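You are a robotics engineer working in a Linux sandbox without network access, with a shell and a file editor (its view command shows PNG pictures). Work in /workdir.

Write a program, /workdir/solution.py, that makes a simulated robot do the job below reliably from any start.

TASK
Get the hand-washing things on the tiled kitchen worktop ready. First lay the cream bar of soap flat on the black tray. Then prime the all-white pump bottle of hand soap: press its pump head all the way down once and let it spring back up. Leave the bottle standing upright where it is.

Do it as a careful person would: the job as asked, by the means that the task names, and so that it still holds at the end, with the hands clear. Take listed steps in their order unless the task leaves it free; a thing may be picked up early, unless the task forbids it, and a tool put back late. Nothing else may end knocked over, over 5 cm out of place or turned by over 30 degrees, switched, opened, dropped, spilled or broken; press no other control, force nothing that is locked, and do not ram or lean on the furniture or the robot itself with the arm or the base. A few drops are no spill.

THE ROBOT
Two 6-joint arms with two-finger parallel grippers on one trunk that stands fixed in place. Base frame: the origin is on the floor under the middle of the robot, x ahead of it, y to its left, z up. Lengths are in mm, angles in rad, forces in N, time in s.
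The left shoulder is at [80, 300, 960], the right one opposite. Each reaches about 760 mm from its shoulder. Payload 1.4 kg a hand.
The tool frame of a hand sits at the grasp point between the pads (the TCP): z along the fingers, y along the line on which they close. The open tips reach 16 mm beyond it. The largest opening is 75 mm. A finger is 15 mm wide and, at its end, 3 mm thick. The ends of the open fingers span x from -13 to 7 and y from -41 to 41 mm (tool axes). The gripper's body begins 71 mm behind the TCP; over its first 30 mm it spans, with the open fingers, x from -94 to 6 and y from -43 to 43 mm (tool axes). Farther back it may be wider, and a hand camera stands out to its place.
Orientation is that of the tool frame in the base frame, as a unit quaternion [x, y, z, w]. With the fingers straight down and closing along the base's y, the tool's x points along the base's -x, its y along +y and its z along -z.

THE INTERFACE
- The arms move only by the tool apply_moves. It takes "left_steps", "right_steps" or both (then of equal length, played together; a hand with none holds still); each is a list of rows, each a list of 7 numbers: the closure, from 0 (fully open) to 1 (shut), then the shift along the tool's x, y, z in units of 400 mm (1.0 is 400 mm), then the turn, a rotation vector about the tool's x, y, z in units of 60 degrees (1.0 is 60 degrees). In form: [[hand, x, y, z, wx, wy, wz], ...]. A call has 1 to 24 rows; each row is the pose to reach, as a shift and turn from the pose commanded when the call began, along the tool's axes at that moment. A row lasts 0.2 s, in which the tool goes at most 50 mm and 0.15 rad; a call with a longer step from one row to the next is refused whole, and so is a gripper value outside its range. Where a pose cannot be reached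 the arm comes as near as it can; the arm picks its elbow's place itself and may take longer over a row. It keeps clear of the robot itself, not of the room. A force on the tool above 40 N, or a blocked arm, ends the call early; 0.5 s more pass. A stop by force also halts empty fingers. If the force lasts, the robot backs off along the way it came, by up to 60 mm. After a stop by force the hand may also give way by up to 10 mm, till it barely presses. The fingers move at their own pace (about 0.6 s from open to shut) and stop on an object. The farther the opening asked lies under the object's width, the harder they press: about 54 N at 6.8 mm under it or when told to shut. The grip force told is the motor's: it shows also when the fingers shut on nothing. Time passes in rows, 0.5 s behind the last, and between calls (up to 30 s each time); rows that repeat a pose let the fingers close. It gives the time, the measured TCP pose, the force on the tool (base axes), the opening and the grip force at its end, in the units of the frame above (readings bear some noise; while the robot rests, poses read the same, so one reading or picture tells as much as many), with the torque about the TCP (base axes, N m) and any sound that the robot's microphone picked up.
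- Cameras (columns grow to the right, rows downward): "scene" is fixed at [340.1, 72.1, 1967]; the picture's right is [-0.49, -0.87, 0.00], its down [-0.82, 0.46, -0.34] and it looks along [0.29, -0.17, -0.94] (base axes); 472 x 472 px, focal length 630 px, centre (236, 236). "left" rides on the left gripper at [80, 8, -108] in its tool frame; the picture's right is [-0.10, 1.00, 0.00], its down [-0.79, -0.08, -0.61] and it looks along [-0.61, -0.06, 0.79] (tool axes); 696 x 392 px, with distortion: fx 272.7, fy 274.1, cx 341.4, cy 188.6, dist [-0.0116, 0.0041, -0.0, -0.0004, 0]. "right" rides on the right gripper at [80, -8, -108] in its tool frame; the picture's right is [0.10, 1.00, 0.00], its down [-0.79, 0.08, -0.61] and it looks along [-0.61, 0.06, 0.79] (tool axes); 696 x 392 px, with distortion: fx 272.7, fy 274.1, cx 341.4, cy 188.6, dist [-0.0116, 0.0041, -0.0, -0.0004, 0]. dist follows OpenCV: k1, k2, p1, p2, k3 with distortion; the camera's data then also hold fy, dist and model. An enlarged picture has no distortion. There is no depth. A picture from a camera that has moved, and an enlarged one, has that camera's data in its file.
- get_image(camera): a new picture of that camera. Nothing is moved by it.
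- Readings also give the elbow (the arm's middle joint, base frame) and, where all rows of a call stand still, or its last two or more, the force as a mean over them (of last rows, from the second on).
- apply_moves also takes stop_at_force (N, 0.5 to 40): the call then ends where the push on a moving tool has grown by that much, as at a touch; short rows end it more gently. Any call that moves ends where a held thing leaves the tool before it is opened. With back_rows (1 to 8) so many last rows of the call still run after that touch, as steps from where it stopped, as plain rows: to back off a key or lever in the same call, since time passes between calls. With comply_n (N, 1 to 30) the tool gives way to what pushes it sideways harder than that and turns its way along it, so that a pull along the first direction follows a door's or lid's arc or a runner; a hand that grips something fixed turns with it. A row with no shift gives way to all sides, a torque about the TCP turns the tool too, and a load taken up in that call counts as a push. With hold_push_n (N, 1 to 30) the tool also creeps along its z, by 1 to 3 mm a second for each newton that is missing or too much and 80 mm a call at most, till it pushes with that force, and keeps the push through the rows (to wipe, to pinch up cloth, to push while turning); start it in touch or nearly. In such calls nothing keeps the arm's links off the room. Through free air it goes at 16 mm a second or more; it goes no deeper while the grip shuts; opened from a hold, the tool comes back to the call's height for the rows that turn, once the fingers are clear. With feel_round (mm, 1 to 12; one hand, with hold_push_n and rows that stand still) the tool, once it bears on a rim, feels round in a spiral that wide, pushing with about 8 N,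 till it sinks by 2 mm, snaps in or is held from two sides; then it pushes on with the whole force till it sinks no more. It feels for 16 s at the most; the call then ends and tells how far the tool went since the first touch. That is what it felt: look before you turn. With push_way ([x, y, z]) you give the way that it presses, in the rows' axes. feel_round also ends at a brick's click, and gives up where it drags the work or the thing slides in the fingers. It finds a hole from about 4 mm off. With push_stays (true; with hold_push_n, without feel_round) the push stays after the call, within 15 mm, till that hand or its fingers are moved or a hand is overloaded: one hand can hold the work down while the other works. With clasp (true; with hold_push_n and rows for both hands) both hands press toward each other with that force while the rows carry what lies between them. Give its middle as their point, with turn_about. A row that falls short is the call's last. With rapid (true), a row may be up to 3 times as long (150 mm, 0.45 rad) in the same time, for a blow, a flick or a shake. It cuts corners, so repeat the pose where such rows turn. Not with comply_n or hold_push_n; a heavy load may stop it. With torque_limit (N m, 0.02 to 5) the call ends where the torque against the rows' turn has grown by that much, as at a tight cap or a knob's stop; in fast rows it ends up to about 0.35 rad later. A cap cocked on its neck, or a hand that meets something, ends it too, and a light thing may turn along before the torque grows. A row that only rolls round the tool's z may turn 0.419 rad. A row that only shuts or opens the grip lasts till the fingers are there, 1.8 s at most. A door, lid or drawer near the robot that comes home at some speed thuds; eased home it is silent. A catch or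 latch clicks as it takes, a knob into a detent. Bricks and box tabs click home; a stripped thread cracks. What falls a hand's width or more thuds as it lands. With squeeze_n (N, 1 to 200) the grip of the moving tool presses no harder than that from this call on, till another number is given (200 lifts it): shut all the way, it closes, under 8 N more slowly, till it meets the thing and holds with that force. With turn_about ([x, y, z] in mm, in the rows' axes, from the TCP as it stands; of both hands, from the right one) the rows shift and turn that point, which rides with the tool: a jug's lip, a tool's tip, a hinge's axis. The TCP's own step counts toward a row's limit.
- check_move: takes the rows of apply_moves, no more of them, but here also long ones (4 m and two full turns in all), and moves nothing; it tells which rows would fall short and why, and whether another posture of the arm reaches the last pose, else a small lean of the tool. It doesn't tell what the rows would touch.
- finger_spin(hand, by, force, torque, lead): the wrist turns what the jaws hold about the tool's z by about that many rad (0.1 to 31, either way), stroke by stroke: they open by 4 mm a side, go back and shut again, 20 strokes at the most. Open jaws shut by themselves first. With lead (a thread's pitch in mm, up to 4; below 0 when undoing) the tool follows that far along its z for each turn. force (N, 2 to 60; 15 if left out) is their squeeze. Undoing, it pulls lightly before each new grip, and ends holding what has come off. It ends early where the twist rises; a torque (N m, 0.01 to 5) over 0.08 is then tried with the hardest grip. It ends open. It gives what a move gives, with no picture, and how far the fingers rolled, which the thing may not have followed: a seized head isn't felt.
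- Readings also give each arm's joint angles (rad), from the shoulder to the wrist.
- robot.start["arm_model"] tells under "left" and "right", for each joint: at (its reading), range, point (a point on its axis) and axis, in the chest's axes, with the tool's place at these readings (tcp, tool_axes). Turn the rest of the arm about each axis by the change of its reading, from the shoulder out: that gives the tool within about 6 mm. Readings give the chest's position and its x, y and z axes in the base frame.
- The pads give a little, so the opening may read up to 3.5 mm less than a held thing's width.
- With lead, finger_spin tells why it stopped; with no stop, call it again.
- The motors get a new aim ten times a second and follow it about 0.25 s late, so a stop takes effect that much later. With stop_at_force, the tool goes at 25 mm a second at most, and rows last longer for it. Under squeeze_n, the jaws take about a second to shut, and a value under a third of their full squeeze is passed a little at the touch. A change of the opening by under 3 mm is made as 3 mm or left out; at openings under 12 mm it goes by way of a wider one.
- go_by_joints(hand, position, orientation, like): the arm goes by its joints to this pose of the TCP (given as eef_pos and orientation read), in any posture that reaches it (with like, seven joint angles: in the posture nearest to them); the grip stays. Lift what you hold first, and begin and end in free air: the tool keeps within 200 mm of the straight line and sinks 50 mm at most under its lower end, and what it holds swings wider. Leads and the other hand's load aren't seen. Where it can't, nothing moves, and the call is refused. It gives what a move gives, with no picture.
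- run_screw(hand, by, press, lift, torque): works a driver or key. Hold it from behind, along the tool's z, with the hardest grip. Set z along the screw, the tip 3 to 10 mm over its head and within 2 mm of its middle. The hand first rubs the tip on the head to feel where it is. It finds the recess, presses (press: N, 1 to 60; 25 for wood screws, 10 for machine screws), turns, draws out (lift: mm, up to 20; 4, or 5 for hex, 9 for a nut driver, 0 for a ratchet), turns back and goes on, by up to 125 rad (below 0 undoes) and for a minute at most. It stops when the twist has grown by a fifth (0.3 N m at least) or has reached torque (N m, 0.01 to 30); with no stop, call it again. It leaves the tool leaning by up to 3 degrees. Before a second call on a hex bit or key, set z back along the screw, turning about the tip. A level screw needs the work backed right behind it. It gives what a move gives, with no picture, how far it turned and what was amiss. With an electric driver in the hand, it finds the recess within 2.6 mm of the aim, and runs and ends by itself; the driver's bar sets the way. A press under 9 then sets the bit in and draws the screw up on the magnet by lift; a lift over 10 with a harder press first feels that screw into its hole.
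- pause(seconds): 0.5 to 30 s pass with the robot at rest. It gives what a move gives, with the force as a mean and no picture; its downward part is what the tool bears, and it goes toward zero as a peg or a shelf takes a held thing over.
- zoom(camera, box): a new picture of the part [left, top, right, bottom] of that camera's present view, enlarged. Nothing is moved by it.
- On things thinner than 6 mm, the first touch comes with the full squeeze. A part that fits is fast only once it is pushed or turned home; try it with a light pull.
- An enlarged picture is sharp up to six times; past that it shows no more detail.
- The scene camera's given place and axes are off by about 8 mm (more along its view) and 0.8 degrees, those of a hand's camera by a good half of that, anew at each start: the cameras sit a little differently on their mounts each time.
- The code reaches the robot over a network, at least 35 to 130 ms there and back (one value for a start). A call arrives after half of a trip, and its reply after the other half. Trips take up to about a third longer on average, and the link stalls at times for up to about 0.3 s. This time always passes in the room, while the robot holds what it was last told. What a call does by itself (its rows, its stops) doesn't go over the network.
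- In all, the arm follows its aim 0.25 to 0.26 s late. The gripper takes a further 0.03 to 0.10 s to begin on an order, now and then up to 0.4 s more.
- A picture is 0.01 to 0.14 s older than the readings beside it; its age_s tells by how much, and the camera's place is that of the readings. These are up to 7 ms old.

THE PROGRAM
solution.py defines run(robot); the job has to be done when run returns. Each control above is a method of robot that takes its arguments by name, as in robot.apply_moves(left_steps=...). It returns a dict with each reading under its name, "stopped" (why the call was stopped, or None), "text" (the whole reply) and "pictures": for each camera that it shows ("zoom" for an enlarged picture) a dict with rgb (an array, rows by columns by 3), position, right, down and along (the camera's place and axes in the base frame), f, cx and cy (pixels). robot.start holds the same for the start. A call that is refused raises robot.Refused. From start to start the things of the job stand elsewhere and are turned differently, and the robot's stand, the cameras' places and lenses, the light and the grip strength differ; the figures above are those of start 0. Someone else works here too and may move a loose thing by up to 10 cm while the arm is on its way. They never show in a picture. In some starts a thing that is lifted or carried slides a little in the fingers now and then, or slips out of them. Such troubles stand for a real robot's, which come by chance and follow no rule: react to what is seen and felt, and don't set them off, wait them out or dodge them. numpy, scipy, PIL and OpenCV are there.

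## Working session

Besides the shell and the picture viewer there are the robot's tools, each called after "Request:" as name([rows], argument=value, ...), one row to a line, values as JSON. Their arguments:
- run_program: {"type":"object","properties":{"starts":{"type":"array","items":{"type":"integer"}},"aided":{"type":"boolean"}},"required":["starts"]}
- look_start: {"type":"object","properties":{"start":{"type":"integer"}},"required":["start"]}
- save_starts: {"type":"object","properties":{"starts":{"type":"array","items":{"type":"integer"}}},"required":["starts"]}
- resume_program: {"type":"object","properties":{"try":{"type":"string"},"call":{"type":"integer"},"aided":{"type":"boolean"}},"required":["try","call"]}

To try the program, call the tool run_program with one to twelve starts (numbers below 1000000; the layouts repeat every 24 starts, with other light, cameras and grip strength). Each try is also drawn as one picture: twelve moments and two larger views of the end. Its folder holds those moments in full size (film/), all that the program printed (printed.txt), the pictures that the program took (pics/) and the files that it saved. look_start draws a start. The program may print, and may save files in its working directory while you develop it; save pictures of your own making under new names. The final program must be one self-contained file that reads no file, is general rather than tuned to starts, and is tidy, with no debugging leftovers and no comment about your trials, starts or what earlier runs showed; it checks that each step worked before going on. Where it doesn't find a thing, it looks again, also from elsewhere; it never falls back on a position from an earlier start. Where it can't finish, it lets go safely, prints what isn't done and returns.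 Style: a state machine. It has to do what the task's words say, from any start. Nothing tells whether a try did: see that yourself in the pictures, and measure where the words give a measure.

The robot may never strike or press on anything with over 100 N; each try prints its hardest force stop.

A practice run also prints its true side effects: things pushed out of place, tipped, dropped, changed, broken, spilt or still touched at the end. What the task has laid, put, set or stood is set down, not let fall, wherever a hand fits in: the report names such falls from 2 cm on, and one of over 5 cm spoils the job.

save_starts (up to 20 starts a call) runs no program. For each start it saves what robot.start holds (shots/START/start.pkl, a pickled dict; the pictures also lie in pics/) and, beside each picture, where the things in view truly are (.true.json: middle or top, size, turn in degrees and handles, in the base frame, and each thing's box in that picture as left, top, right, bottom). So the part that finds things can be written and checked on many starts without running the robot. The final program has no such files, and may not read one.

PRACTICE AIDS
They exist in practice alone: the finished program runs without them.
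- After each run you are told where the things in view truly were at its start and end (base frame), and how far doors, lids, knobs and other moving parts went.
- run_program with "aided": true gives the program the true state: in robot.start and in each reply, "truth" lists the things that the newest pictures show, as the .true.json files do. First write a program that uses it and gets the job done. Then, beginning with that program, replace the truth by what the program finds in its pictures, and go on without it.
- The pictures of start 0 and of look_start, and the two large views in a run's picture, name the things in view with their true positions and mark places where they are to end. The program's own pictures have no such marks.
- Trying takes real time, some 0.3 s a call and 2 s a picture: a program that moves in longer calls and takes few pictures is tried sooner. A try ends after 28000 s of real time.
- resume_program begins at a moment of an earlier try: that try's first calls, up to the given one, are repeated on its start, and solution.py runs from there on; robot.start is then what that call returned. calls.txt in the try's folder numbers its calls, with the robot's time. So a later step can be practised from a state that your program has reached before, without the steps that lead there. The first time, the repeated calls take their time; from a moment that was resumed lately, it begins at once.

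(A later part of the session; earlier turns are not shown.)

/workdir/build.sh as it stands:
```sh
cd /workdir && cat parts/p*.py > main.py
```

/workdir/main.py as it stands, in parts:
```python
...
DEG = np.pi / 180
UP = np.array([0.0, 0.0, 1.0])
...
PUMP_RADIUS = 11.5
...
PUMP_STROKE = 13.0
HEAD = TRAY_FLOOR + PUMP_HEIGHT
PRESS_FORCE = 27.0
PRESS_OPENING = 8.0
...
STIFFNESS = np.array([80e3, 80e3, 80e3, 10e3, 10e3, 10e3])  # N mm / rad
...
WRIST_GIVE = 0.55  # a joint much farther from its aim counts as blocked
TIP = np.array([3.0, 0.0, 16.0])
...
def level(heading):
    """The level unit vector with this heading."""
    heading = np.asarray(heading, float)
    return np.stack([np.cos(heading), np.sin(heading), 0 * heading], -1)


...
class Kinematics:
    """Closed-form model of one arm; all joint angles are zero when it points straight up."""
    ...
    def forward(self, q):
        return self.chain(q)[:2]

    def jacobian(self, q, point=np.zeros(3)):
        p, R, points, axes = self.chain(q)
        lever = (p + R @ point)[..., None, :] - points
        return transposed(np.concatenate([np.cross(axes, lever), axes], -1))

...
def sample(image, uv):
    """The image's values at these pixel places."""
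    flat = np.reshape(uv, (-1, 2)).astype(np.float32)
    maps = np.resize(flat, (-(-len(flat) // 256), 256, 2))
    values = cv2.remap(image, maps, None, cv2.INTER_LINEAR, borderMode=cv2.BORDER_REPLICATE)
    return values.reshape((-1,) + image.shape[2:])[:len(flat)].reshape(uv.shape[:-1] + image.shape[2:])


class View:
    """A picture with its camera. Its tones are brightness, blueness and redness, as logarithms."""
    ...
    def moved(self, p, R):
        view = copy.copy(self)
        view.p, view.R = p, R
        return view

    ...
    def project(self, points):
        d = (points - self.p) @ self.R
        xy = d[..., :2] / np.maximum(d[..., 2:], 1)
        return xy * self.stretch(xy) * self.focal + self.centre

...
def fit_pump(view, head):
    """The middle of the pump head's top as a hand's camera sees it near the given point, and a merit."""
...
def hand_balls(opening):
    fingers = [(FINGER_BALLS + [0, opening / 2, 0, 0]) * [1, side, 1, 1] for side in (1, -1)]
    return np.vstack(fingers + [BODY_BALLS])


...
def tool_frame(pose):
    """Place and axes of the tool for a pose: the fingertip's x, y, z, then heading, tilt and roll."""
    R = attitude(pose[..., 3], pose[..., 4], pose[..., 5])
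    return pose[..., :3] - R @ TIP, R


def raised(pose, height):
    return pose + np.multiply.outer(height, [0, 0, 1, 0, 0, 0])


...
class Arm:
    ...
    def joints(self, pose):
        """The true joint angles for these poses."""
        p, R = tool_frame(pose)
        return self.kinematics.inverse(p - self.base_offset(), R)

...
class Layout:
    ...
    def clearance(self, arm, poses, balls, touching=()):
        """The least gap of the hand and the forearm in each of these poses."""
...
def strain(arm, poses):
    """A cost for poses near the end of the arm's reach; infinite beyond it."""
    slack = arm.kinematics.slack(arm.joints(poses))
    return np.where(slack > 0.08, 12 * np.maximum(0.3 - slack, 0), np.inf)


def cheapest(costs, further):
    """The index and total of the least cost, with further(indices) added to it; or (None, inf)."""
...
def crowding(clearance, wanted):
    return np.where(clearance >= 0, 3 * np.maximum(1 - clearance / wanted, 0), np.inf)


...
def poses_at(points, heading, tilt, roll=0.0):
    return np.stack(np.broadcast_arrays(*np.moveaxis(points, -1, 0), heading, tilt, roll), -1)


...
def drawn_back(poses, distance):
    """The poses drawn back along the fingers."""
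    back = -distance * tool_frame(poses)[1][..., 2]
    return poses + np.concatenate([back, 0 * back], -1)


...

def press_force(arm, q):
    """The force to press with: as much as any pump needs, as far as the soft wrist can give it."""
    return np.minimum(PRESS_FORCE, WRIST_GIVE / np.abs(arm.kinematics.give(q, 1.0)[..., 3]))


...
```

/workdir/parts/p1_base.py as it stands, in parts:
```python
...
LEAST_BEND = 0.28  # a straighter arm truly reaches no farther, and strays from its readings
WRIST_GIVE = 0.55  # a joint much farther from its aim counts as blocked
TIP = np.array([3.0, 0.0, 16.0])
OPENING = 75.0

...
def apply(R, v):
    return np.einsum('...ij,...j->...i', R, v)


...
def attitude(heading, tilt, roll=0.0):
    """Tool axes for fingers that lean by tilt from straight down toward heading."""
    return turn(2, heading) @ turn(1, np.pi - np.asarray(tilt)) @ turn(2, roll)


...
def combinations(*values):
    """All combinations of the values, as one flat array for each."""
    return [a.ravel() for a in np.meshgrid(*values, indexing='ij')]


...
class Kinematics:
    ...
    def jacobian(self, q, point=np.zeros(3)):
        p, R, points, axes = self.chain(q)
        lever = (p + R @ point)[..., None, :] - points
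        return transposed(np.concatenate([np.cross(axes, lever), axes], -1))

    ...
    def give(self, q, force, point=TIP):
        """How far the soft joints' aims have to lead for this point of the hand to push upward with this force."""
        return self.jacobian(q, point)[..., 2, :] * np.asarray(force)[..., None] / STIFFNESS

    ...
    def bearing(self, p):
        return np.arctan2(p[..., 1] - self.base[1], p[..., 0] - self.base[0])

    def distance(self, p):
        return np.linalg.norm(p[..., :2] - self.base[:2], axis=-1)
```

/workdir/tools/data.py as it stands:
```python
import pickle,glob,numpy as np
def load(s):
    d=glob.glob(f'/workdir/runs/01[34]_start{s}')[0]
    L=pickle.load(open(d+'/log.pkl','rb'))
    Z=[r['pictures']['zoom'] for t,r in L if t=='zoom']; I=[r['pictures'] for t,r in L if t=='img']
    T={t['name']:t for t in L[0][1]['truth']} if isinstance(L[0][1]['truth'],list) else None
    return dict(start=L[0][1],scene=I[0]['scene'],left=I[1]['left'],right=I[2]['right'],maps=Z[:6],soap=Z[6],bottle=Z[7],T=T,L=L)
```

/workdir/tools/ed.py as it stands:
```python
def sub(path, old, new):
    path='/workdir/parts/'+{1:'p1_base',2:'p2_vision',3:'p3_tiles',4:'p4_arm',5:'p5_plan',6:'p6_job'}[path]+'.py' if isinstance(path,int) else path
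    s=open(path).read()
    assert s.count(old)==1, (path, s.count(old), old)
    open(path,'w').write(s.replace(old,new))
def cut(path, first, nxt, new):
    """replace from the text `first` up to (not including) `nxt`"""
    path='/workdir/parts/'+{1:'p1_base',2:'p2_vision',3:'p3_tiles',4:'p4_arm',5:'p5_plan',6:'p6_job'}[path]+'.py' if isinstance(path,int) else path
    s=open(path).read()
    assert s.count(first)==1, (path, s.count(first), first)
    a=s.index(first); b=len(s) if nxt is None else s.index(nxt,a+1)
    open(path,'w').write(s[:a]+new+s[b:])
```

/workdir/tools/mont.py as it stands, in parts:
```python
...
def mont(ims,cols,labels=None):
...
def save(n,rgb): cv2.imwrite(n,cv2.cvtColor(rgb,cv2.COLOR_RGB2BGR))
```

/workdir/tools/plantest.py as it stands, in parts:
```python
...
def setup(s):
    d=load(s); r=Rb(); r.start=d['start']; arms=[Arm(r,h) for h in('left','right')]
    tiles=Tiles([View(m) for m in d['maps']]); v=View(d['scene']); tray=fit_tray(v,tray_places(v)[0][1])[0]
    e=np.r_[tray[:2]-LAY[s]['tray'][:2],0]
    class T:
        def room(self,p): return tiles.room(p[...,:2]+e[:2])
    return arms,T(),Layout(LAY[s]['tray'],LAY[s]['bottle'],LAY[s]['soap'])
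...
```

View /workdir/runs/032_start3/film.png

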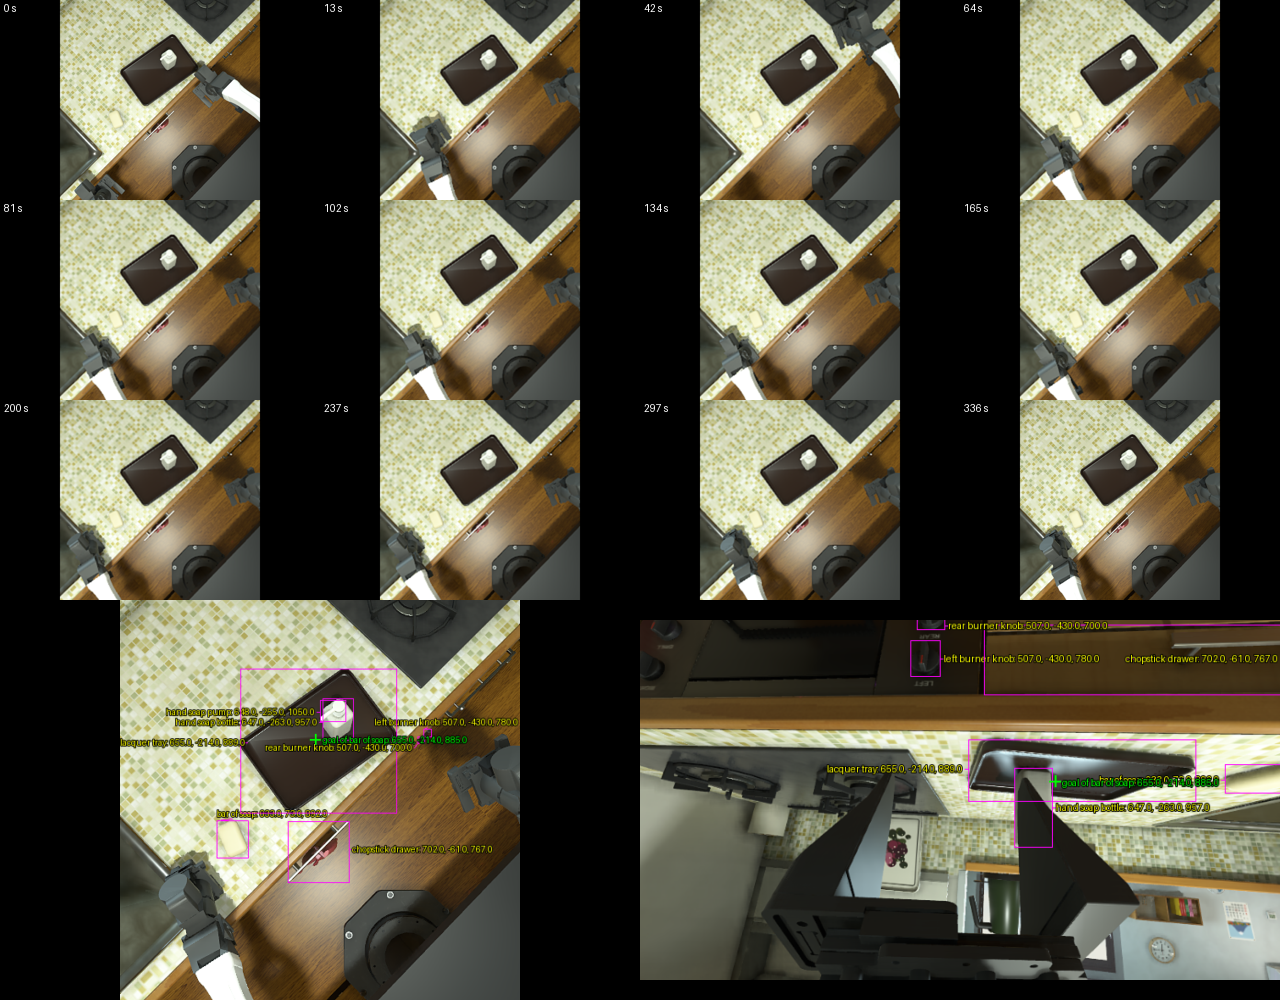

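```bash
cd /workdir/tools && cat > blk2.py <<'E'
import sys,pickle,glob
sys.path.insert(0,'/workdir')
import numpy as np, main
from main import *
np.set_printoptions(precision=3,suppress=True,linewidth=200)
L=pickle.load(open(glob.glob(f'/workdir/runs/{sys.argv[1]}/log.pkl')[0],'rb'))
K={h:Kinematics(L[0][1],h) for h in('left','right')}
print(K['left'].low,K['left'].high,K['left'].base)
for e in L:
    if e[0]=='call' and 'clock' in e[3]: last=e
    if e[0]=='send' and len(e[4])>=int(sys.argv[2]):
        _,h,q0,a0,aims,q,st=e
        k=K[h]; lead=k.forward(aims[-1])[0]-k.forward(q)[0]
        if np.linalg.norm(lead)<30 or st: continue
        r=last[3]; tau=k.jacobian(q).T@np.r_[r[h+'_force'],1000*np.array(r[h+'_torque'])]/1000
        print('q',q[1:4],'aim',aims[-1][1:4],'K*err',((aims[-1]-q)*STIFFNESS/1000)[1:4],'tau',-tau[1:4],r[h+'_force'])
E
python3 blk2.py '032*' 24;  python3 blk2.py '031*_start26' 4
```

```text
[-3.019 -1.536  0.52  -1.536 -1.536 -2.059] [2.583 2.059 3.054 1.536 1.536 2.059] [ 60.1 300.  959.8]
q [1.031 0.611 1.415] aim [1.179 0.644 1.376] K*err [11.828  2.671 -0.385] tau [ 6.933  2.654 -1.565] [-4.7, -0.4, 16.2]
q [1.037 0.604 1.431] aim [1.214 0.641 1.374] K*err [14.157  2.949 -0.565] tau [ 9.785  4.608 -0.971] [-0.9, -0.3, 22.3]
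q [1.058 0.564 1.447] aim [1.236 0.632 1.374] K*err [14.242  5.471 -0.727] tau [ 9.837  3.935 -1.937] [-5.4, -0.1, 22.7]
q [1.052 0.578 1.445] aim [1.23  0.661 1.359] K*err [14.26   6.613 -0.864] tau [10.828  4.752 -1.536] [-3.3, -1.1, 24.8]
q [1.026 0.66  1.007] aim [1.199 0.705 1.203] K*err [13.837  3.595  1.96 ] tau [8.401 4.584 0.613] [-2.5, -1.8, 15.6]
q [0.991 0.595 1.052] aim [1.078 0.52  1.121] K*err [ 6.956 -5.986  0.689] tau [-0.973 -1.532 -1.509] [-6.0, 1.4, -1.5]
q [1.042 0.639 1.025] aim [1.25  0.699 1.254] K*err [16.602  4.764  2.289] tau [11.547  6.801  1.54 ] [0.4, -0.5, 21.1]
q [1.049 0.625 1.045] aim [1.248 0.738 1.261] K*err [15.931  9.041  2.163] tau [12.133  6.516  0.734] [-3.3, -0.3, 22.7]
[-3.019 -1.536  0.52  -1.536 -1.536 -2.059] [2.583 2.059 3.054 1.536 1.536 2.059] [ 60.1 300.1 960. ]
q [ 0.436  1.621 -0.271] aim [ 0.474  1.655 -0.174] K*err [3.051 2.703 0.969] tau [2.407 2.191 1.071] [1.1, 0.2, 4.3]
q [ 0.442  1.63  -0.297] aim [ 0.474  1.655 -0.174] K*err [2.571 1.983 1.229] tau [2.377 1.277 0.643] [-3.0, 0.6, 3.4]
q [ 0.442  1.625 -0.297] aim [ 0.458  1.638 -0.212] K*err [1.262 1.008 0.853] tau [1.738 1.158 0.6  ] [-1.2, 0.2, 2.6]
q [ 0.442  1.625 -0.286] aim [ 0.474  1.655 -0.174] K*err [2.571 2.383 1.119] tau [3.056 1.87  0.871] [-2.7, -0.5, 4.8]
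q [ 0.442  1.628 -0.291] aim [ 0.474  1.655 -0.174] K*err [2.571 2.143 1.169] tau [2.494 2.246 1.133] [1.0, 0.8, 4.3]
q [ 0.442  1.62  -0.286] aim [ 0.458  1.638 -0.212] K*err [1.262 1.408 0.743] tau [1.403 0.818 0.424] [-1.5, 0.7, 2.0]
```

```bash
cd /workdir && ls runs/030_start22/pics | tail -12; ls runs/030_start22/film; tail -22 runs/030_start22/calls.txt; cat tools/mont.py
```

```text
040_right.json
040_right.png
044_right.json
044_right.png
058_right.json
058_right.png
060_right.json
060_right.png
072_right.json
072_right.png
075_right.json
075_right.png
00_0s.png
01_5s.png
02_12s.png
03_27s.png
04_38s.png
05_44s.png
06_54s.png
07_60s.png
08_73s.png
09_85s.png
10_90s.png
11_103s.png
44 60.1 s apply_moves
45 61.3 s apply_moves
46 63.2 s apply_moves
47 65.8 s apply_moves
48 65.9 s get_image
49 68.3 s apply_moves
50 68.5 s get_image
51 70.5 s apply_moves
52 72.8 s apply_moves
53 76.6 s apply_moves
54 78.8 s apply_moves
55 80.1 s apply_moves
56 81.5 s apply_moves
57 85.3 s apply_moves
58 87.8 s apply_moves
59 87.9 s get_image
60 90.3 s apply_moves
61 90.4 s get_image
62 92.4 s apply_moves
63 95.3 s apply_moves
64 99.3 s apply_moves
65 103.0 s apply_moves
import pickle,sys,numpy as np,cv2
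def mont(ims,cols,labels=None):
    h=max(i.shape[0] for i in ims); w=max(i.shape[1] for i in ims)
    rows=(len(ims)+cols-1)//cols
    M=np.zeros((rows*h,cols*w,3),np.uint8)
    for k,i in enumerate(ims):
        i=np.ascontiguousarray(i).copy()
        if labels: cv2.putText(i,str(labels[k]),(4,18),0,0.6,(255,0,255),2)
        M[k//cols*h:k//cols*h+i.shape[0],k%cols*w:k%cols*w+i.shape[1]]=i
    return M
def save(n,rgb): cv2.imwrite(n,cv2.cvtColor(rgb,cv2.COLOR_RGB2BGR))
```

```bash
cd /workdir/tools && python3 - <<'E'
from mont import *
import glob
ims=[];lab=[]
for d,ks in (('030_start22',4),('030_start3',None)):
    fs=sorted(glob.glob(f'/workdir/runs/{d}/pics/*_right.png'))
    fs=fs[-4:] if ks else fs[-15:-11]+fs[-4:]
    for f in fs:
        im=cv2.imread(f)[::-1,::-1,::-1]
        ims.append(cv2.resize(im[40:260,230:450],None,fx=1.5,fy=1.5,interpolation=cv2.INTER_CUBIC)); lab.append(d[4:]+' '+f[-13:-10])
save('/workdir/view/a.png',mont(ims,4,lab))
E
```

```text
(no output)
```

View /workdir/view/a.png

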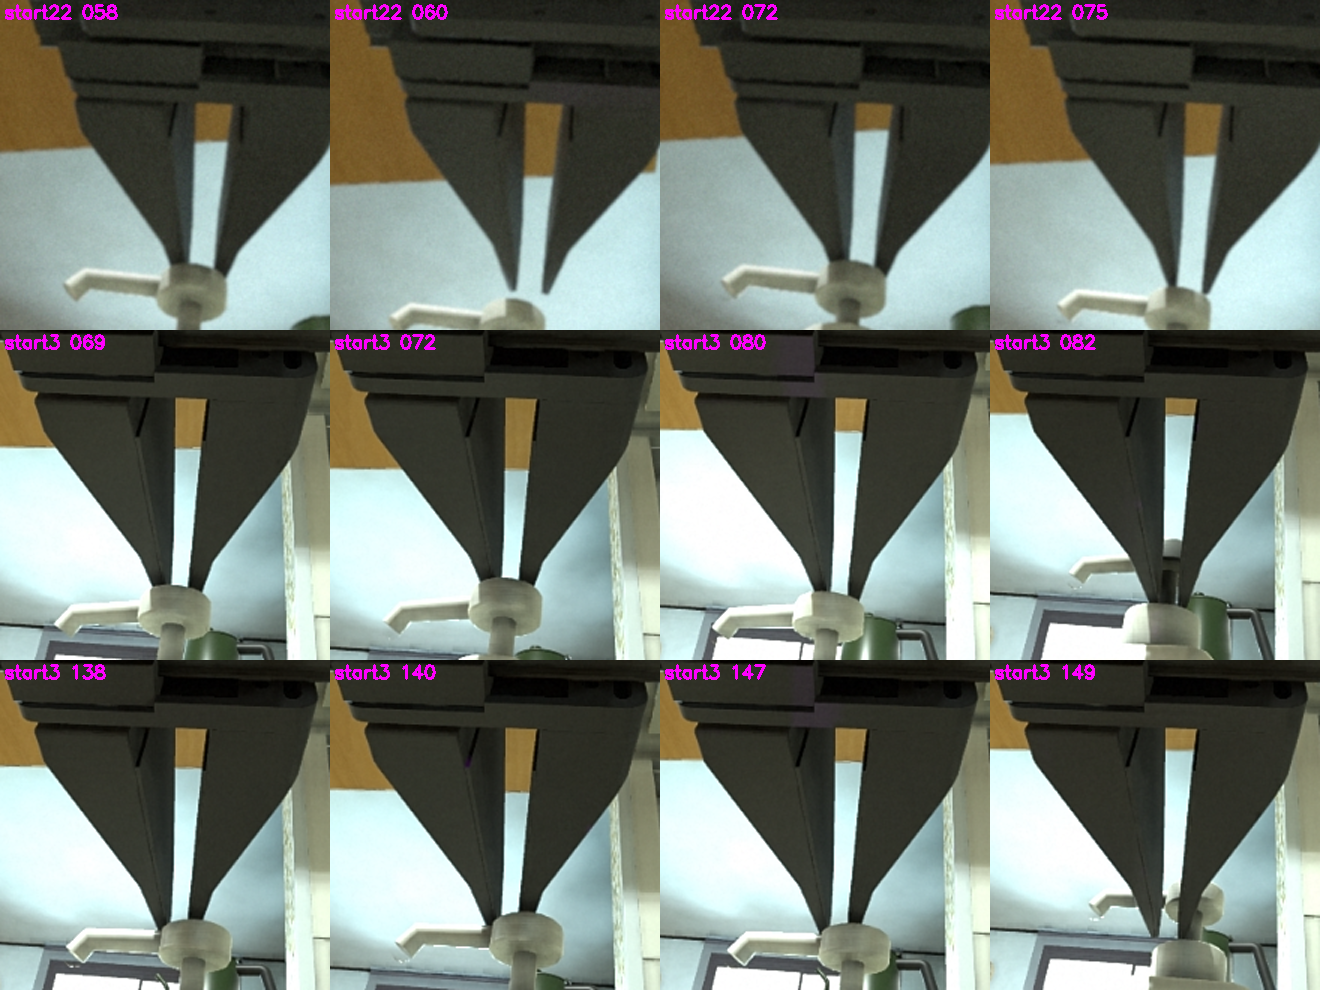

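```bash
cd /workdir/tools && cat lay.py plantest.py; python3 - <<'E'
import json,glob,numpy as np
for s in range(24):
    T={}
    for f in glob.glob(f'/workdir/shots/{s}/**/*.true.json',recursive=True):
        d=json.load(open(f))
        for t in (d if isinstance(d,list) else d.get('things',[])): T[t['name']]=t
    b=np.array(T['hand soap bottle']['centre']);p=np.array(T['hand soap pump']['centre']); so=T['bar of soap']
    d=b[:2]-[60,-300]; be=np.degrees(np.arctan2(d[1],d[0])); sp=np.degrees(np.arctan2(*(p-b)[1::-1]))
    print(s,b[:2],'r %.0f bearing %.0f spout %.0f rel %.0f'%(np.hypot(*d),be,sp,sp-be),'rl %.0f'%np.hypot(*(b[:2]-[60,300])),T['hand soap bottle']['yaw'],T['hand soap pump']['size'],'soap',so['centre'][:2],so['yaw'],'tray',T['lacquer tray']['centre'][:2],T['lacquer tray']['yaw'])
E
```

```text
import sys; sys.path[:0]=['/workdir','/workdir/tools']
from data import *
import pickle
out=[]
for s in range(24):
    d=load(s);T=d['T'];so=T['bar of soap'];tr=T['lacquer tray'];b=T.get('hand soap bottle',dict(centre=T['hand soap pump']['handles'][0],yaw=0));p=T['hand soap pump']
    out.append(dict(soap=np.r_[so['centre'][:2],np.radians(so['yaw'])],tray=np.r_[tr['centre'][:2],np.radians(tr['yaw'])],bottle=np.r_[b['centre'][:2],np.radians(b['yaw'])],spout=np.array(p['centre'][:2])-p['handles'][0][:2]))
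    c=np.array(so['centre'][:2]);txt=''
    for sy in(300,-300):
        v=c-[60,sy];txt+=' r%3d mis%4d'%(np.hypot(*v),(so['yaw']-np.degrees(np.arctan2(v[1],v[0]))+90)%180-90)
    print(s,'soap %d %d %d'%(*c,so['yaw']),txt,'| tray %d %d %d'%(*tr['centre'][:2],tr['yaw']),'| b %d %d'%tuple(b['centre'][:2]))
pickle.dump(out,open('/workdir/tools/layouts.pkl','wb'))
import sys,time,pickle; sys.path[:0]=['/workdir','/workdir/tools']
from main import *; from data import *; from mont import *
np.set_printoptions(precision=0,suppress=True,linewidth=200)
LAY=pickle.load(open('/workdir/tools/layouts.pkl','rb'))
class Rb: pass
D=np.array([1,1,1/DEG]); P6=np.array([1,1,1,1/DEG,1/DEG,1/DEG])
def setup(s):
    d=load(s); r=Rb(); r.start=d['start']; arms=[Arm(r,h) for h in('left','right')]
    tiles=Tiles([View(m) for m in d['maps']]); v=View(d['scene']); tray=fit_tray(v,tray_places(v)[0][1])[0]
    e=np.r_[tray[:2]-LAY[s]['tray'][:2],0]
    class T:
        def room(self,p): return tiles.room(p[...,:2]+e[:2])
    return arms,T(),Layout(LAY[s]['tray'],LAY[s]['bottle'],LAY[s]['soap'])
if __name__=='__main__':
  for s in map(int,sys.argv[1:]) if sys.argv[1:] else range(24):
    arms,tiles,L=setup(s); t=time.time(); out=f'{s}: '
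    for it in range(9):
        try: H=Handiness(arms,L,tiles)
        except Trouble as e: out+=str(e); break
        if it==0: out+='placers '+''.join(a.hand[0] for a in H.placers)+' room %.0f '%H.room(L.soap)
        G=[(c,a,h,p) for a in arms for h in HOLDS for p,c in [plan_grasp(a,L,h)] if p is not None]
        F=sorted([(c+c2,c,a.hand,h,pp,pl) for c,a,h,p in G if a in H.placers for pp,pl,c2 in [plan_put_on_tray(a,L,h)] if pp is not None],key=lambda x:x[0])
        if F:
            c,c1,hand,h,pp,pl=F[0]; out+=f'| {hand[0]} tray {c1:.1f}+{c-c1:.1f} t{h.tilt/DEG:.0f}->{pp[4]/DEG:.0f} z{pp[2]:.0f}'; break
        if G:
            c,a,h,p=min(G,key=lambda x:x[0]); pp,pl,c2=plan_put_on_tiles(a,L,h,H)
            if pp is not None: out+=f'| {a.hand[0]} relay {c:.1f}+{c2:.1f} {pl*D}'; L.soap=pl; continue
        f,l,c,a=min([(*plan_push(a,L,H),a) for a in arms],key=lambda x:x[2])
        if f is None: out+='| no push'; break
        n=np.linalg.norm((l-f)[:2]); w=(l-f)[None,:2]/n; ce,ra=footprint(f[None]); h0=H(L.soap,arms)
        L.soap=slide(L.soap,ce,ra,w,0.4,int(round(n/PUSH_STEP)))[0,-1]
        out+=f'| {a.hand[0]} push t{f[4]/DEG:.0f} {n:.0f}mm {h0:.0f}->{H(L.soap,arms):.0f} '
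    print(out,'%.1fs'%(time.time()-t))
  print(H.reach)Traceback (most recent call last):
  File "<stdin>", line 9, in <module>
KeyError: 'size'
```

```bash
cd /workdir/tools && cat data.py; python3 - <<'E'
import pickle,numpy as np
L=pickle.load(open('layouts.pkl','rb'))
for s,l in enumerate(L):
    b=l['bottle']; d=b[:2]-[60,-300]; be=np.degrees(np.arctan2(d[1],d[0])); sp=np.degrees(np.arctan2(l['spout'][1],l['spout'][0]))
    print(s,b[:2],'r %.0f bearing %.0f spout %.0f rel %.0f'%(np.hypot(*d),be,sp,sp-be),'rl %.0f'%np.hypot(*(b[:2]-[60,300])),'yaw %.0f'%np.degrees(b[2]),'soap',l['soap'][:2],'%.0f'%np.degrees(l['soap'][2]),'tray',l['tray'][:2],'%.0f'%np.degrees(l['tray'][2]))
E
```

```text
import pickle,glob,numpy as np
def load(s):
    d=glob.glob(f'/workdir/runs/01[34]_start{s}')[0]
    L=pickle.load(open(d+'/log.pkl','rb'))
    Z=[r['pictures']['zoom'] for t,r in L if t=='zoom']; I=[r['pictures'] for t,r in L if t=='img']
    T={t['name']:t for t in L[0][1]['truth']} if isinstance(L[0][1]['truth'],list) else None
    return dict(start=L[0][1],scene=I[0]['scene'],left=I[1]['left'],right=I[2]['right'],maps=Z[:6],soap=Z[6],bottle=Z[7],T=T,L=L)
0 [ 732. -154.] r 688 bearing 12 spout -90 rel -102 rl 811 yaw -3 soap [654.  75.] -56 tray [ 729. -204.] 86
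1 [ 712. -163.] r 666 bearing 12 spout 69 rel 58 rl 800 yaw 164 soap [548. 132.] -11 tray [ 726. -115.] -106
2 [ 647. -309.] r 587 bearing -1 spout 104 rel 105 rl 846 yaw -167 soap [627.  86.] -134 tray [ 636. -260.] -77
3 [ 647. -263.] r 588 bearing 4 spout 83 rel 79 rl 813 yaw 171 soap [633.  73.] 159 tray [ 655. -214.] -99
4 [ 662. -242.] r 605 bearing 6 spout 117 rel 111 rl 810 yaw -150 soap [648.  49.] 23 tray [ 637. -198.] -61
5 [ 695. -109.] r 663 bearing 17 spout -150 rel -167 rl 755 yaw -60 soap [551. 111.] 147 tray [ 652. -134.] 30
6 [ 580. -178.] r 534 bearing 13 spout -7 rel -20 rl 706 yaw 85 soap [663.   4.] -63 tray [ 630. -183.] 175
7 [ 700. -157.] r 656 bearing 13 spout 90 rel 77 rl 786 yaw 179 soap [662. 118.] -5 tray [ 701. -107.] -91
8 [ 652. -240.] r 595 bearing 6 spout 120 rel 114 rl 801 yaw -145 soap [769. 171.] -94 tray [ 623. -199.] -55
9 [ 645. -198.] r 594 bearing 10 spout -90 rel -100 rl 768 yaw -1 soap [769. -13.] -118 tray [ 644. -248.] 88
10 [ 654. -237.] r 597 bearing 6 spout -69 rel -75 rl 801 yaw 21 soap [688.  63.] 122 tray [ 672. -284.] 111
11 [ 686. -219.] r 631 bearing 7 spout 173 rel 166 rl 813 yaw -96 soap [679.  39.] 127 tray [ 636. -213.] -6
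12 [ 665. -131.] r 628 bearing 16 spout -69 rel -85 rl 743 yaw 24 soap [632. 170.] 79 tray [ 685. -177.] 114
13 [ 637. -121.] r 604 bearing 17 spout 0 rel -17 rl 714 yaw 90 soap [658.  71.] 37 tray [ 687. -121.] -180
14 [ 748. -108.] r 714 bearing 16 spout 173 rel 157 rl 800 yaw -100 soap [765. 109.] -111 tray [ 699. -100.] -10
15 [ 725. -119.] r 689 bearing 15 spout -69 rel -85 rl 786 yaw 20 soap [587.  75.] 114 tray [ 742. -166.] 110
16 [ 742. -191.] r 691 bearing 9 spout -97 rel -106 rl 840 yaw -3 soap [623.  64.] 139 tray [ 739. -241.] 87
17 [ 760. -166.] r 713 bearing 11 spout 60 rel 49 rl 841 yaw 153 soap [576.  88.] 91 tray [ 783. -122.] -117
18 [ 603. -280.] r 543 bearing 2 spout 7 rel 5 rl 795 yaw 93 soap [627. -74.] -48 tray [ 653. -277.] -177
19 [615. -67.] r 602 bearing 23 spout -23 rel -46 rl 665 yaw 63 soap [681. 184.] -147 tray [659. -89.] 153
20 [758. -18.] r 753 bearing 22 spout -173 rel -195 rl 767 yaw 0 soap [691. 161.] 72 tray [709. -28.] 12
21 [ 588. -241.] r 531 bearing 6 spout 21 rel 14 rl 756 yaw 115 soap [626. 120.] -63 tray [ 633. -220.] -155
22 [ 806. -185.] r 755 bearing 9 spout 104 rel 95 rl 890 yaw -166 soap [688. 101.] -12 tray [ 794. -136.] -77
23 [ 720. -138.] r 680 bearing 14 spout -173 rel -187 rl 792 yaw -82 soap [635. 108.] -119 tray [ 670. -145.] 8
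```

```bash
cd /workdir/tools && cat > sp.py <<'E'
import sys,pickle,glob
sys.path.insert(0,'/workdir')
from main import *; from mont import *
ims=[]
for run,sp in(('031*_start27',83),('031*_start26',104)):
    L=pickle.load(open(glob.glob(f'/workdir/runs/{run}/log.pkl')[0],'rb'))
    pics=[]
    for i,e in enumerate(L):
        if e[0]=='pic' and e[1]=='right' and e[6][4]>1.2: pics.append((L[i-1][3]['pictures']['right'],e))
    lay=[e for e in L if e[0]=='state'][-1][3]
    for k in (0,1,2):
        pic,e=pics[k]; v=View(pic).moved(e[3],e[4]); head=np.r_[lay.bottle[:2],HEAD]
        for _ in range(2): head,m=fit_pump(v,head)
        a,z=np.meshgrid(np.arange(-25,60,0.2),np.arange(15,-55,-0.2))
        P=head+a[...,None]*level(sp*DEG)+z[...,None]*UP
        im=sample(pic['rgb'],v.project(P)).copy()
        for zz in range(10,-51,-10): im[int((15-zz)*5),::3]=(255,0,0) if zz else (0,255,0)
        for aa in range(-20,60,10): im[::3,int((aa+25)*5)]=(255,0,0) if aa else (0,255,0)
        ims.append(im); d=head-v.p; print(m,np.degrees(np.arctan2(d[2],np.hypot(*d[:2]))))
save('/workdir/view/a.png',mont(ims,3))
E
python3 sp.py
```

```text
0.6318636843012406 6.591030768546297
0.524167842300791 11.850619808145714
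0.6995674450883983 27.8425782901003
0.6683124387449093 5.489733110078088
0.737482358381382 10.252176051376651
0.6955581738578818 25.89058900098551
```

View /workdir/view/a.png

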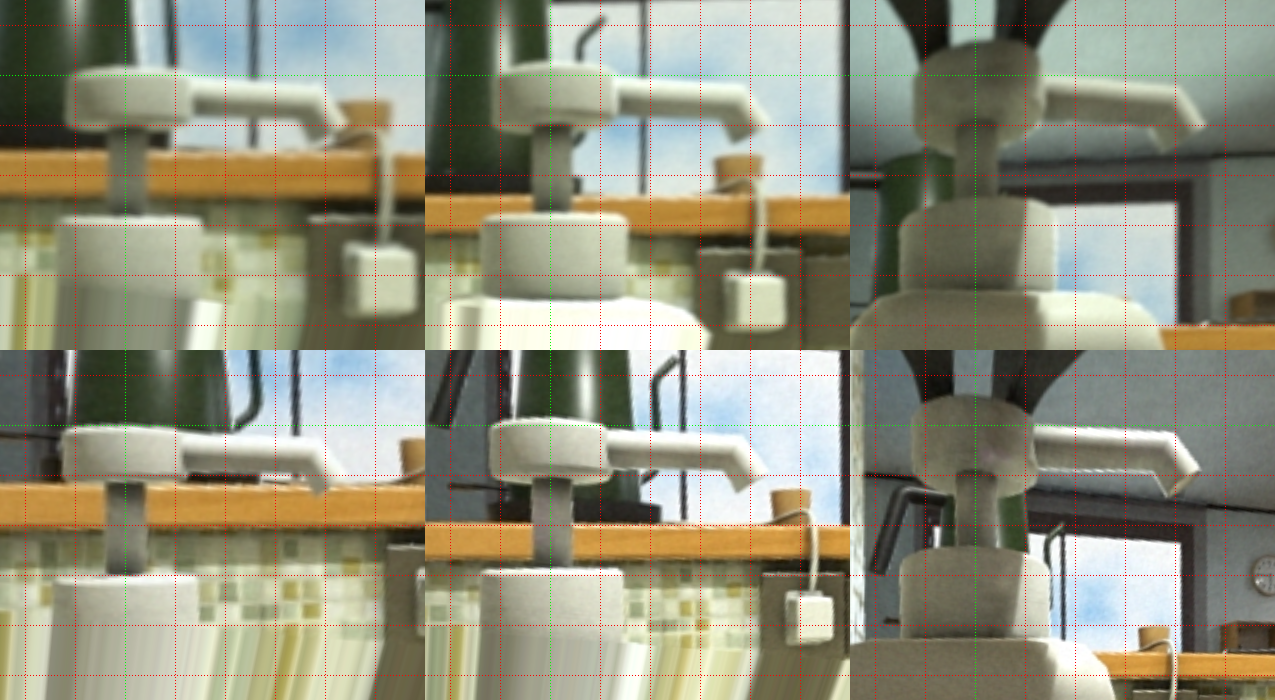

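```bash
cd /workdir/tools && python3 - <<'E'
from ed import *
sub(1,"WRIST_GIVE = 0.55  # a joint much farther from its aim counts as blocked","WRIST_GIVE = 0.44  # a joint that stays farther from its aim counts as blocked")
sub(1,"TIP = np.array([3.0, 0.0, 16.0])","TIP = np.array([3.0, 0.0, 16.0])\nUNDERSIDE = 7.0  # the x of the fingers' flat side")
cut(5,"def press_force(arm, q):",None,'''def press_force(arm, q, contact):
    """The force to press with: as much as any pump needs, as far as the soft wrist can give it."""
    return np.minimum(PRESS_FORCE, WRIST_GIVE / np.abs(arm.kinematics.give(q, 1.0, contact)[..., 3]))


def plan_press(arm, layout, head):
    """The pose with the fingers lying flat across the pump head, and its cost.

    The nearer the wrist is to the pump, the harder the hand can press; so the fingers reach
    well past the head, and come from the side if the arm is long enough for that.
    """
    swing, tilt, beyond = combinations(np.arange(-55, 56, 5), np.arange(88, 97, 2), np.arange(0, 39, 2))
    contact = np.c_[np.full(len(tilt), UNDERSIDE), 0 * tilt, TIP[2] - beyond]
    heading = arm.kinematics.bearing(head) + swing * DEG
    poses = poses_at(head + apply(attitude(heading, tilt * DEG), TIP - contact), heading, tilt * DEG)
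    poses = raised(poses, PUMP_RADIUS * np.abs(tilt - 90) * DEG)
    weak = PRESS_FORCE - press_force(arm, arm.joints(poses), contact)
    costs = weak + (swing / 50) ** 2 + ((tilt - 88) / 6) ** 2 + ((beyond - 30) / 16) ** 2 + strain(arm, raised(poses, 8))
    balls = hand_balls(PRESS_OPENING)

    def further(k):
        stops = raised(poses[k], -PUMP_STROKE), raised(drawn_back(poses[k], 110), 15)
        gaps = [layout.clearance(arm, stop, balls, ['pump']) for stop in stops]
        return crowding(np.min(gaps, 0), 15) + strain(arm, stops[1])

    best, cost = cheapest(costs, further)
    return (None if best is None else poses[best]), cost
''')
sub(1,"lever = (p + R @ point)[..., None, :] - points","lever = (p + apply(R, point))[..., None, :] - points")
E
cd .. && sh build.sh && cd tools && cat > presstest.py <<'E'
from plantest import *
for s in range(24):
    arms,tiles,L=setup(s); head=np.r_[L.bottle[:2],HEAD]; out=f'{s} r{arms[1].kinematics.distance(head):.0f}'
    for a in arms:
        p,c=plan_press(a,L,head)
        if p is None: continue
        q=a.joints(p); pp,R=tool_frame(p); con=R.T@(head-pp)
        out+=f' | {a.hand} cost {c:.1f} swing {(p[3]-a.kinematics.bearing(head))/DEG:.0f} tilt {p[4]/DEG:.0f} beyond {16-con[2]:.0f} F {press_force(a,q,con):.1f} bend {(q[2]-Kinematics.STRAIGHT)/DEG:.0f} q {q/DEG}'
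    print(out)
E
python3 presstest.py
```

```text
0 r688 | right cost 4.4 swing 35 tilt 92 beyond 28 F 23.7 bend 34 q [  3.  57.  48. -18. -44.   2.]
1 r666 | right cost 1.3 swing 45 tilt 90 beyond 20 F 27.0 bend 35 q [  0.  55.  49. -14. -57.   0.]
2 r587 | right cost 0.8 swing -45 tilt 88 beyond 30 F 27.0 bend 68 q [ 12.  35.  81. -23.  57.   3.]
3 r588 | right cost 0.8 swing -45 tilt 88 beyond 30 F 27.0 bend 67 q [ 16.  36.  81. -23.  57.   3.]
4 r605 | right cost 0.8 swing -45 tilt 88 beyond 30 F 27.0 bend 61 q [ 18.  39.  75. -20.  57.   3.]
5 r663 | left cost 14.1 swing 0 tilt 94 beyond 10 F 17.7 bend 25 q [-33.  63.  39. -15.   0.  -0.] | right cost 1.0 swing -45 tilt 90 beyond 26 F 27.0 bend 35 q [ 28.  55.  49. -14.  56.  -0.]
6 r534 | left cost 6.8 swing 20 tilt 90 beyond 28 F 20.6 bend 35 q [-48.  56.  48. -14. -25.   0.] | right cost 0.7 swing -40 tilt 88 beyond 34 F 27.0 bend 87 q [ 26.  23. 101. -30.  52.   3.]
7 r656 | right cost 0.8 swing -45 tilt 88 beyond 30 F 27.0 bend 35 q [24. 54. 49. -9. 56.  3.]
8 r595 | right cost 0.8 swing -45 tilt 88 beyond 30 F 27.0 bend 65 q [ 18.  37.  78. -22.  57.   3.]
9 r594 | left cost 17.3 swing 0 tilt 96 beyond 2 F 17.1 bend 24 q [-40.  64.  37. -18.   0.   0.] | right cost 0.8 swing -45 tilt 88 beyond 30 F 27.0 bend 65 q [ 22.  37.  79. -22.  57.   3.]
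10 r597 | right cost 0.8 swing -45 tilt 88 beyond 30 F 27.0 bend 64 q [ 18.  38.  78. -22.  57.   3.]
11 r631 | right cost 0.8 swing -45 tilt 88 beyond 30 F 27.0 bend 49 q [ 19.  46.  63. -16.  56.   3.]
12 r628 | left cost 11.5 swing 0 tilt 94 beyond 16 F 18.1 bend 31 q [-35.  60.  45. -18.   0.   0.] | right cost 0.8 swing -45 tilt 88 beyond 30 F 27.0 bend 51 q [ 27.  45.  64. -16.  56.   3.]
13 r604 | left cost 7.5 swing -10 tilt 90 beyond 28 F 19.6 bend 35 q [-33.  55.  49. -14.  13.  -0.] | right cost 0.8 swing 45 tilt 88 beyond 30 F 27.0 bend 61 q [  5.  39.  75. -21. -57.  -3.]
14 r714 | right cost 7.5 swing -10 tilt 90 beyond 28 F 19.6 bend 35 q [ 18.  55.  49. -14.  13.  -0.]
15 r689 | right cost 4.7 swing -35 tilt 92 beyond 26 F 23.5 bend 34 q [ 24.  57.  48. -18.  44.  -2.]
16 r691 | right cost 4.9 swing 35 tilt 92 beyond 24 F 23.4 bend 34 q [ -0.  57.  48. -18. -44.   2.]
17 r713 | right cost 7.4 swing 10 tilt 90 beyond 30 F 19.8 bend 35 q [  8.  55.  49. -14. -13.   0.]
18 r543 | right cost 0.8 swing 40 tilt 88 beyond 34 F 26.9 bend 85 q [-10.  24.  98. -30. -52.  -3.]
19 r602 | left cost 1.2 swing 45 tilt 90 beyond 22 F 27.0 bend 35 q [-45.  55.  49. -14. -57.   0.] | right cost 0.8 swing 45 tilt 88 beyond 30 F 27.0 bend 62 q [ 11.  39.  76. -21. -57.  -3.]
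20 r753 | left cost 17.0 swing 0 tilt 96 beyond 2 F 17.1 bend 25 q [-24.  64.  39. -18.  -0.   0.] | right cost 13.5 swing 0 tilt 94 beyond 12 F 17.8 bend 26 q [ 22.  62.  39. -16.   0.   0.]
21 r531 | left cost 14.2 swing 0 tilt 94 beyond 10 F 17.7 bend 25 q [-46.  63.  38. -15.  -0.   0.] | right cost 0.7 swing -40 tilt 88 beyond 34 F 27.0 bend 88 q [ 19.  22. 102. -31.  53.   3.]
22 r755 | right cost 14.0 swing 0 tilt 94 beyond 10 F 17.7 bend 26 q [  9.  62.  39. -16.   0.  -0.]
23 r680 | right cost 3.2 swing -40 tilt 92 beyond 26 F 25.2 bend 34 q [ 24.  57.  48. -18.  50.  -2.]
```

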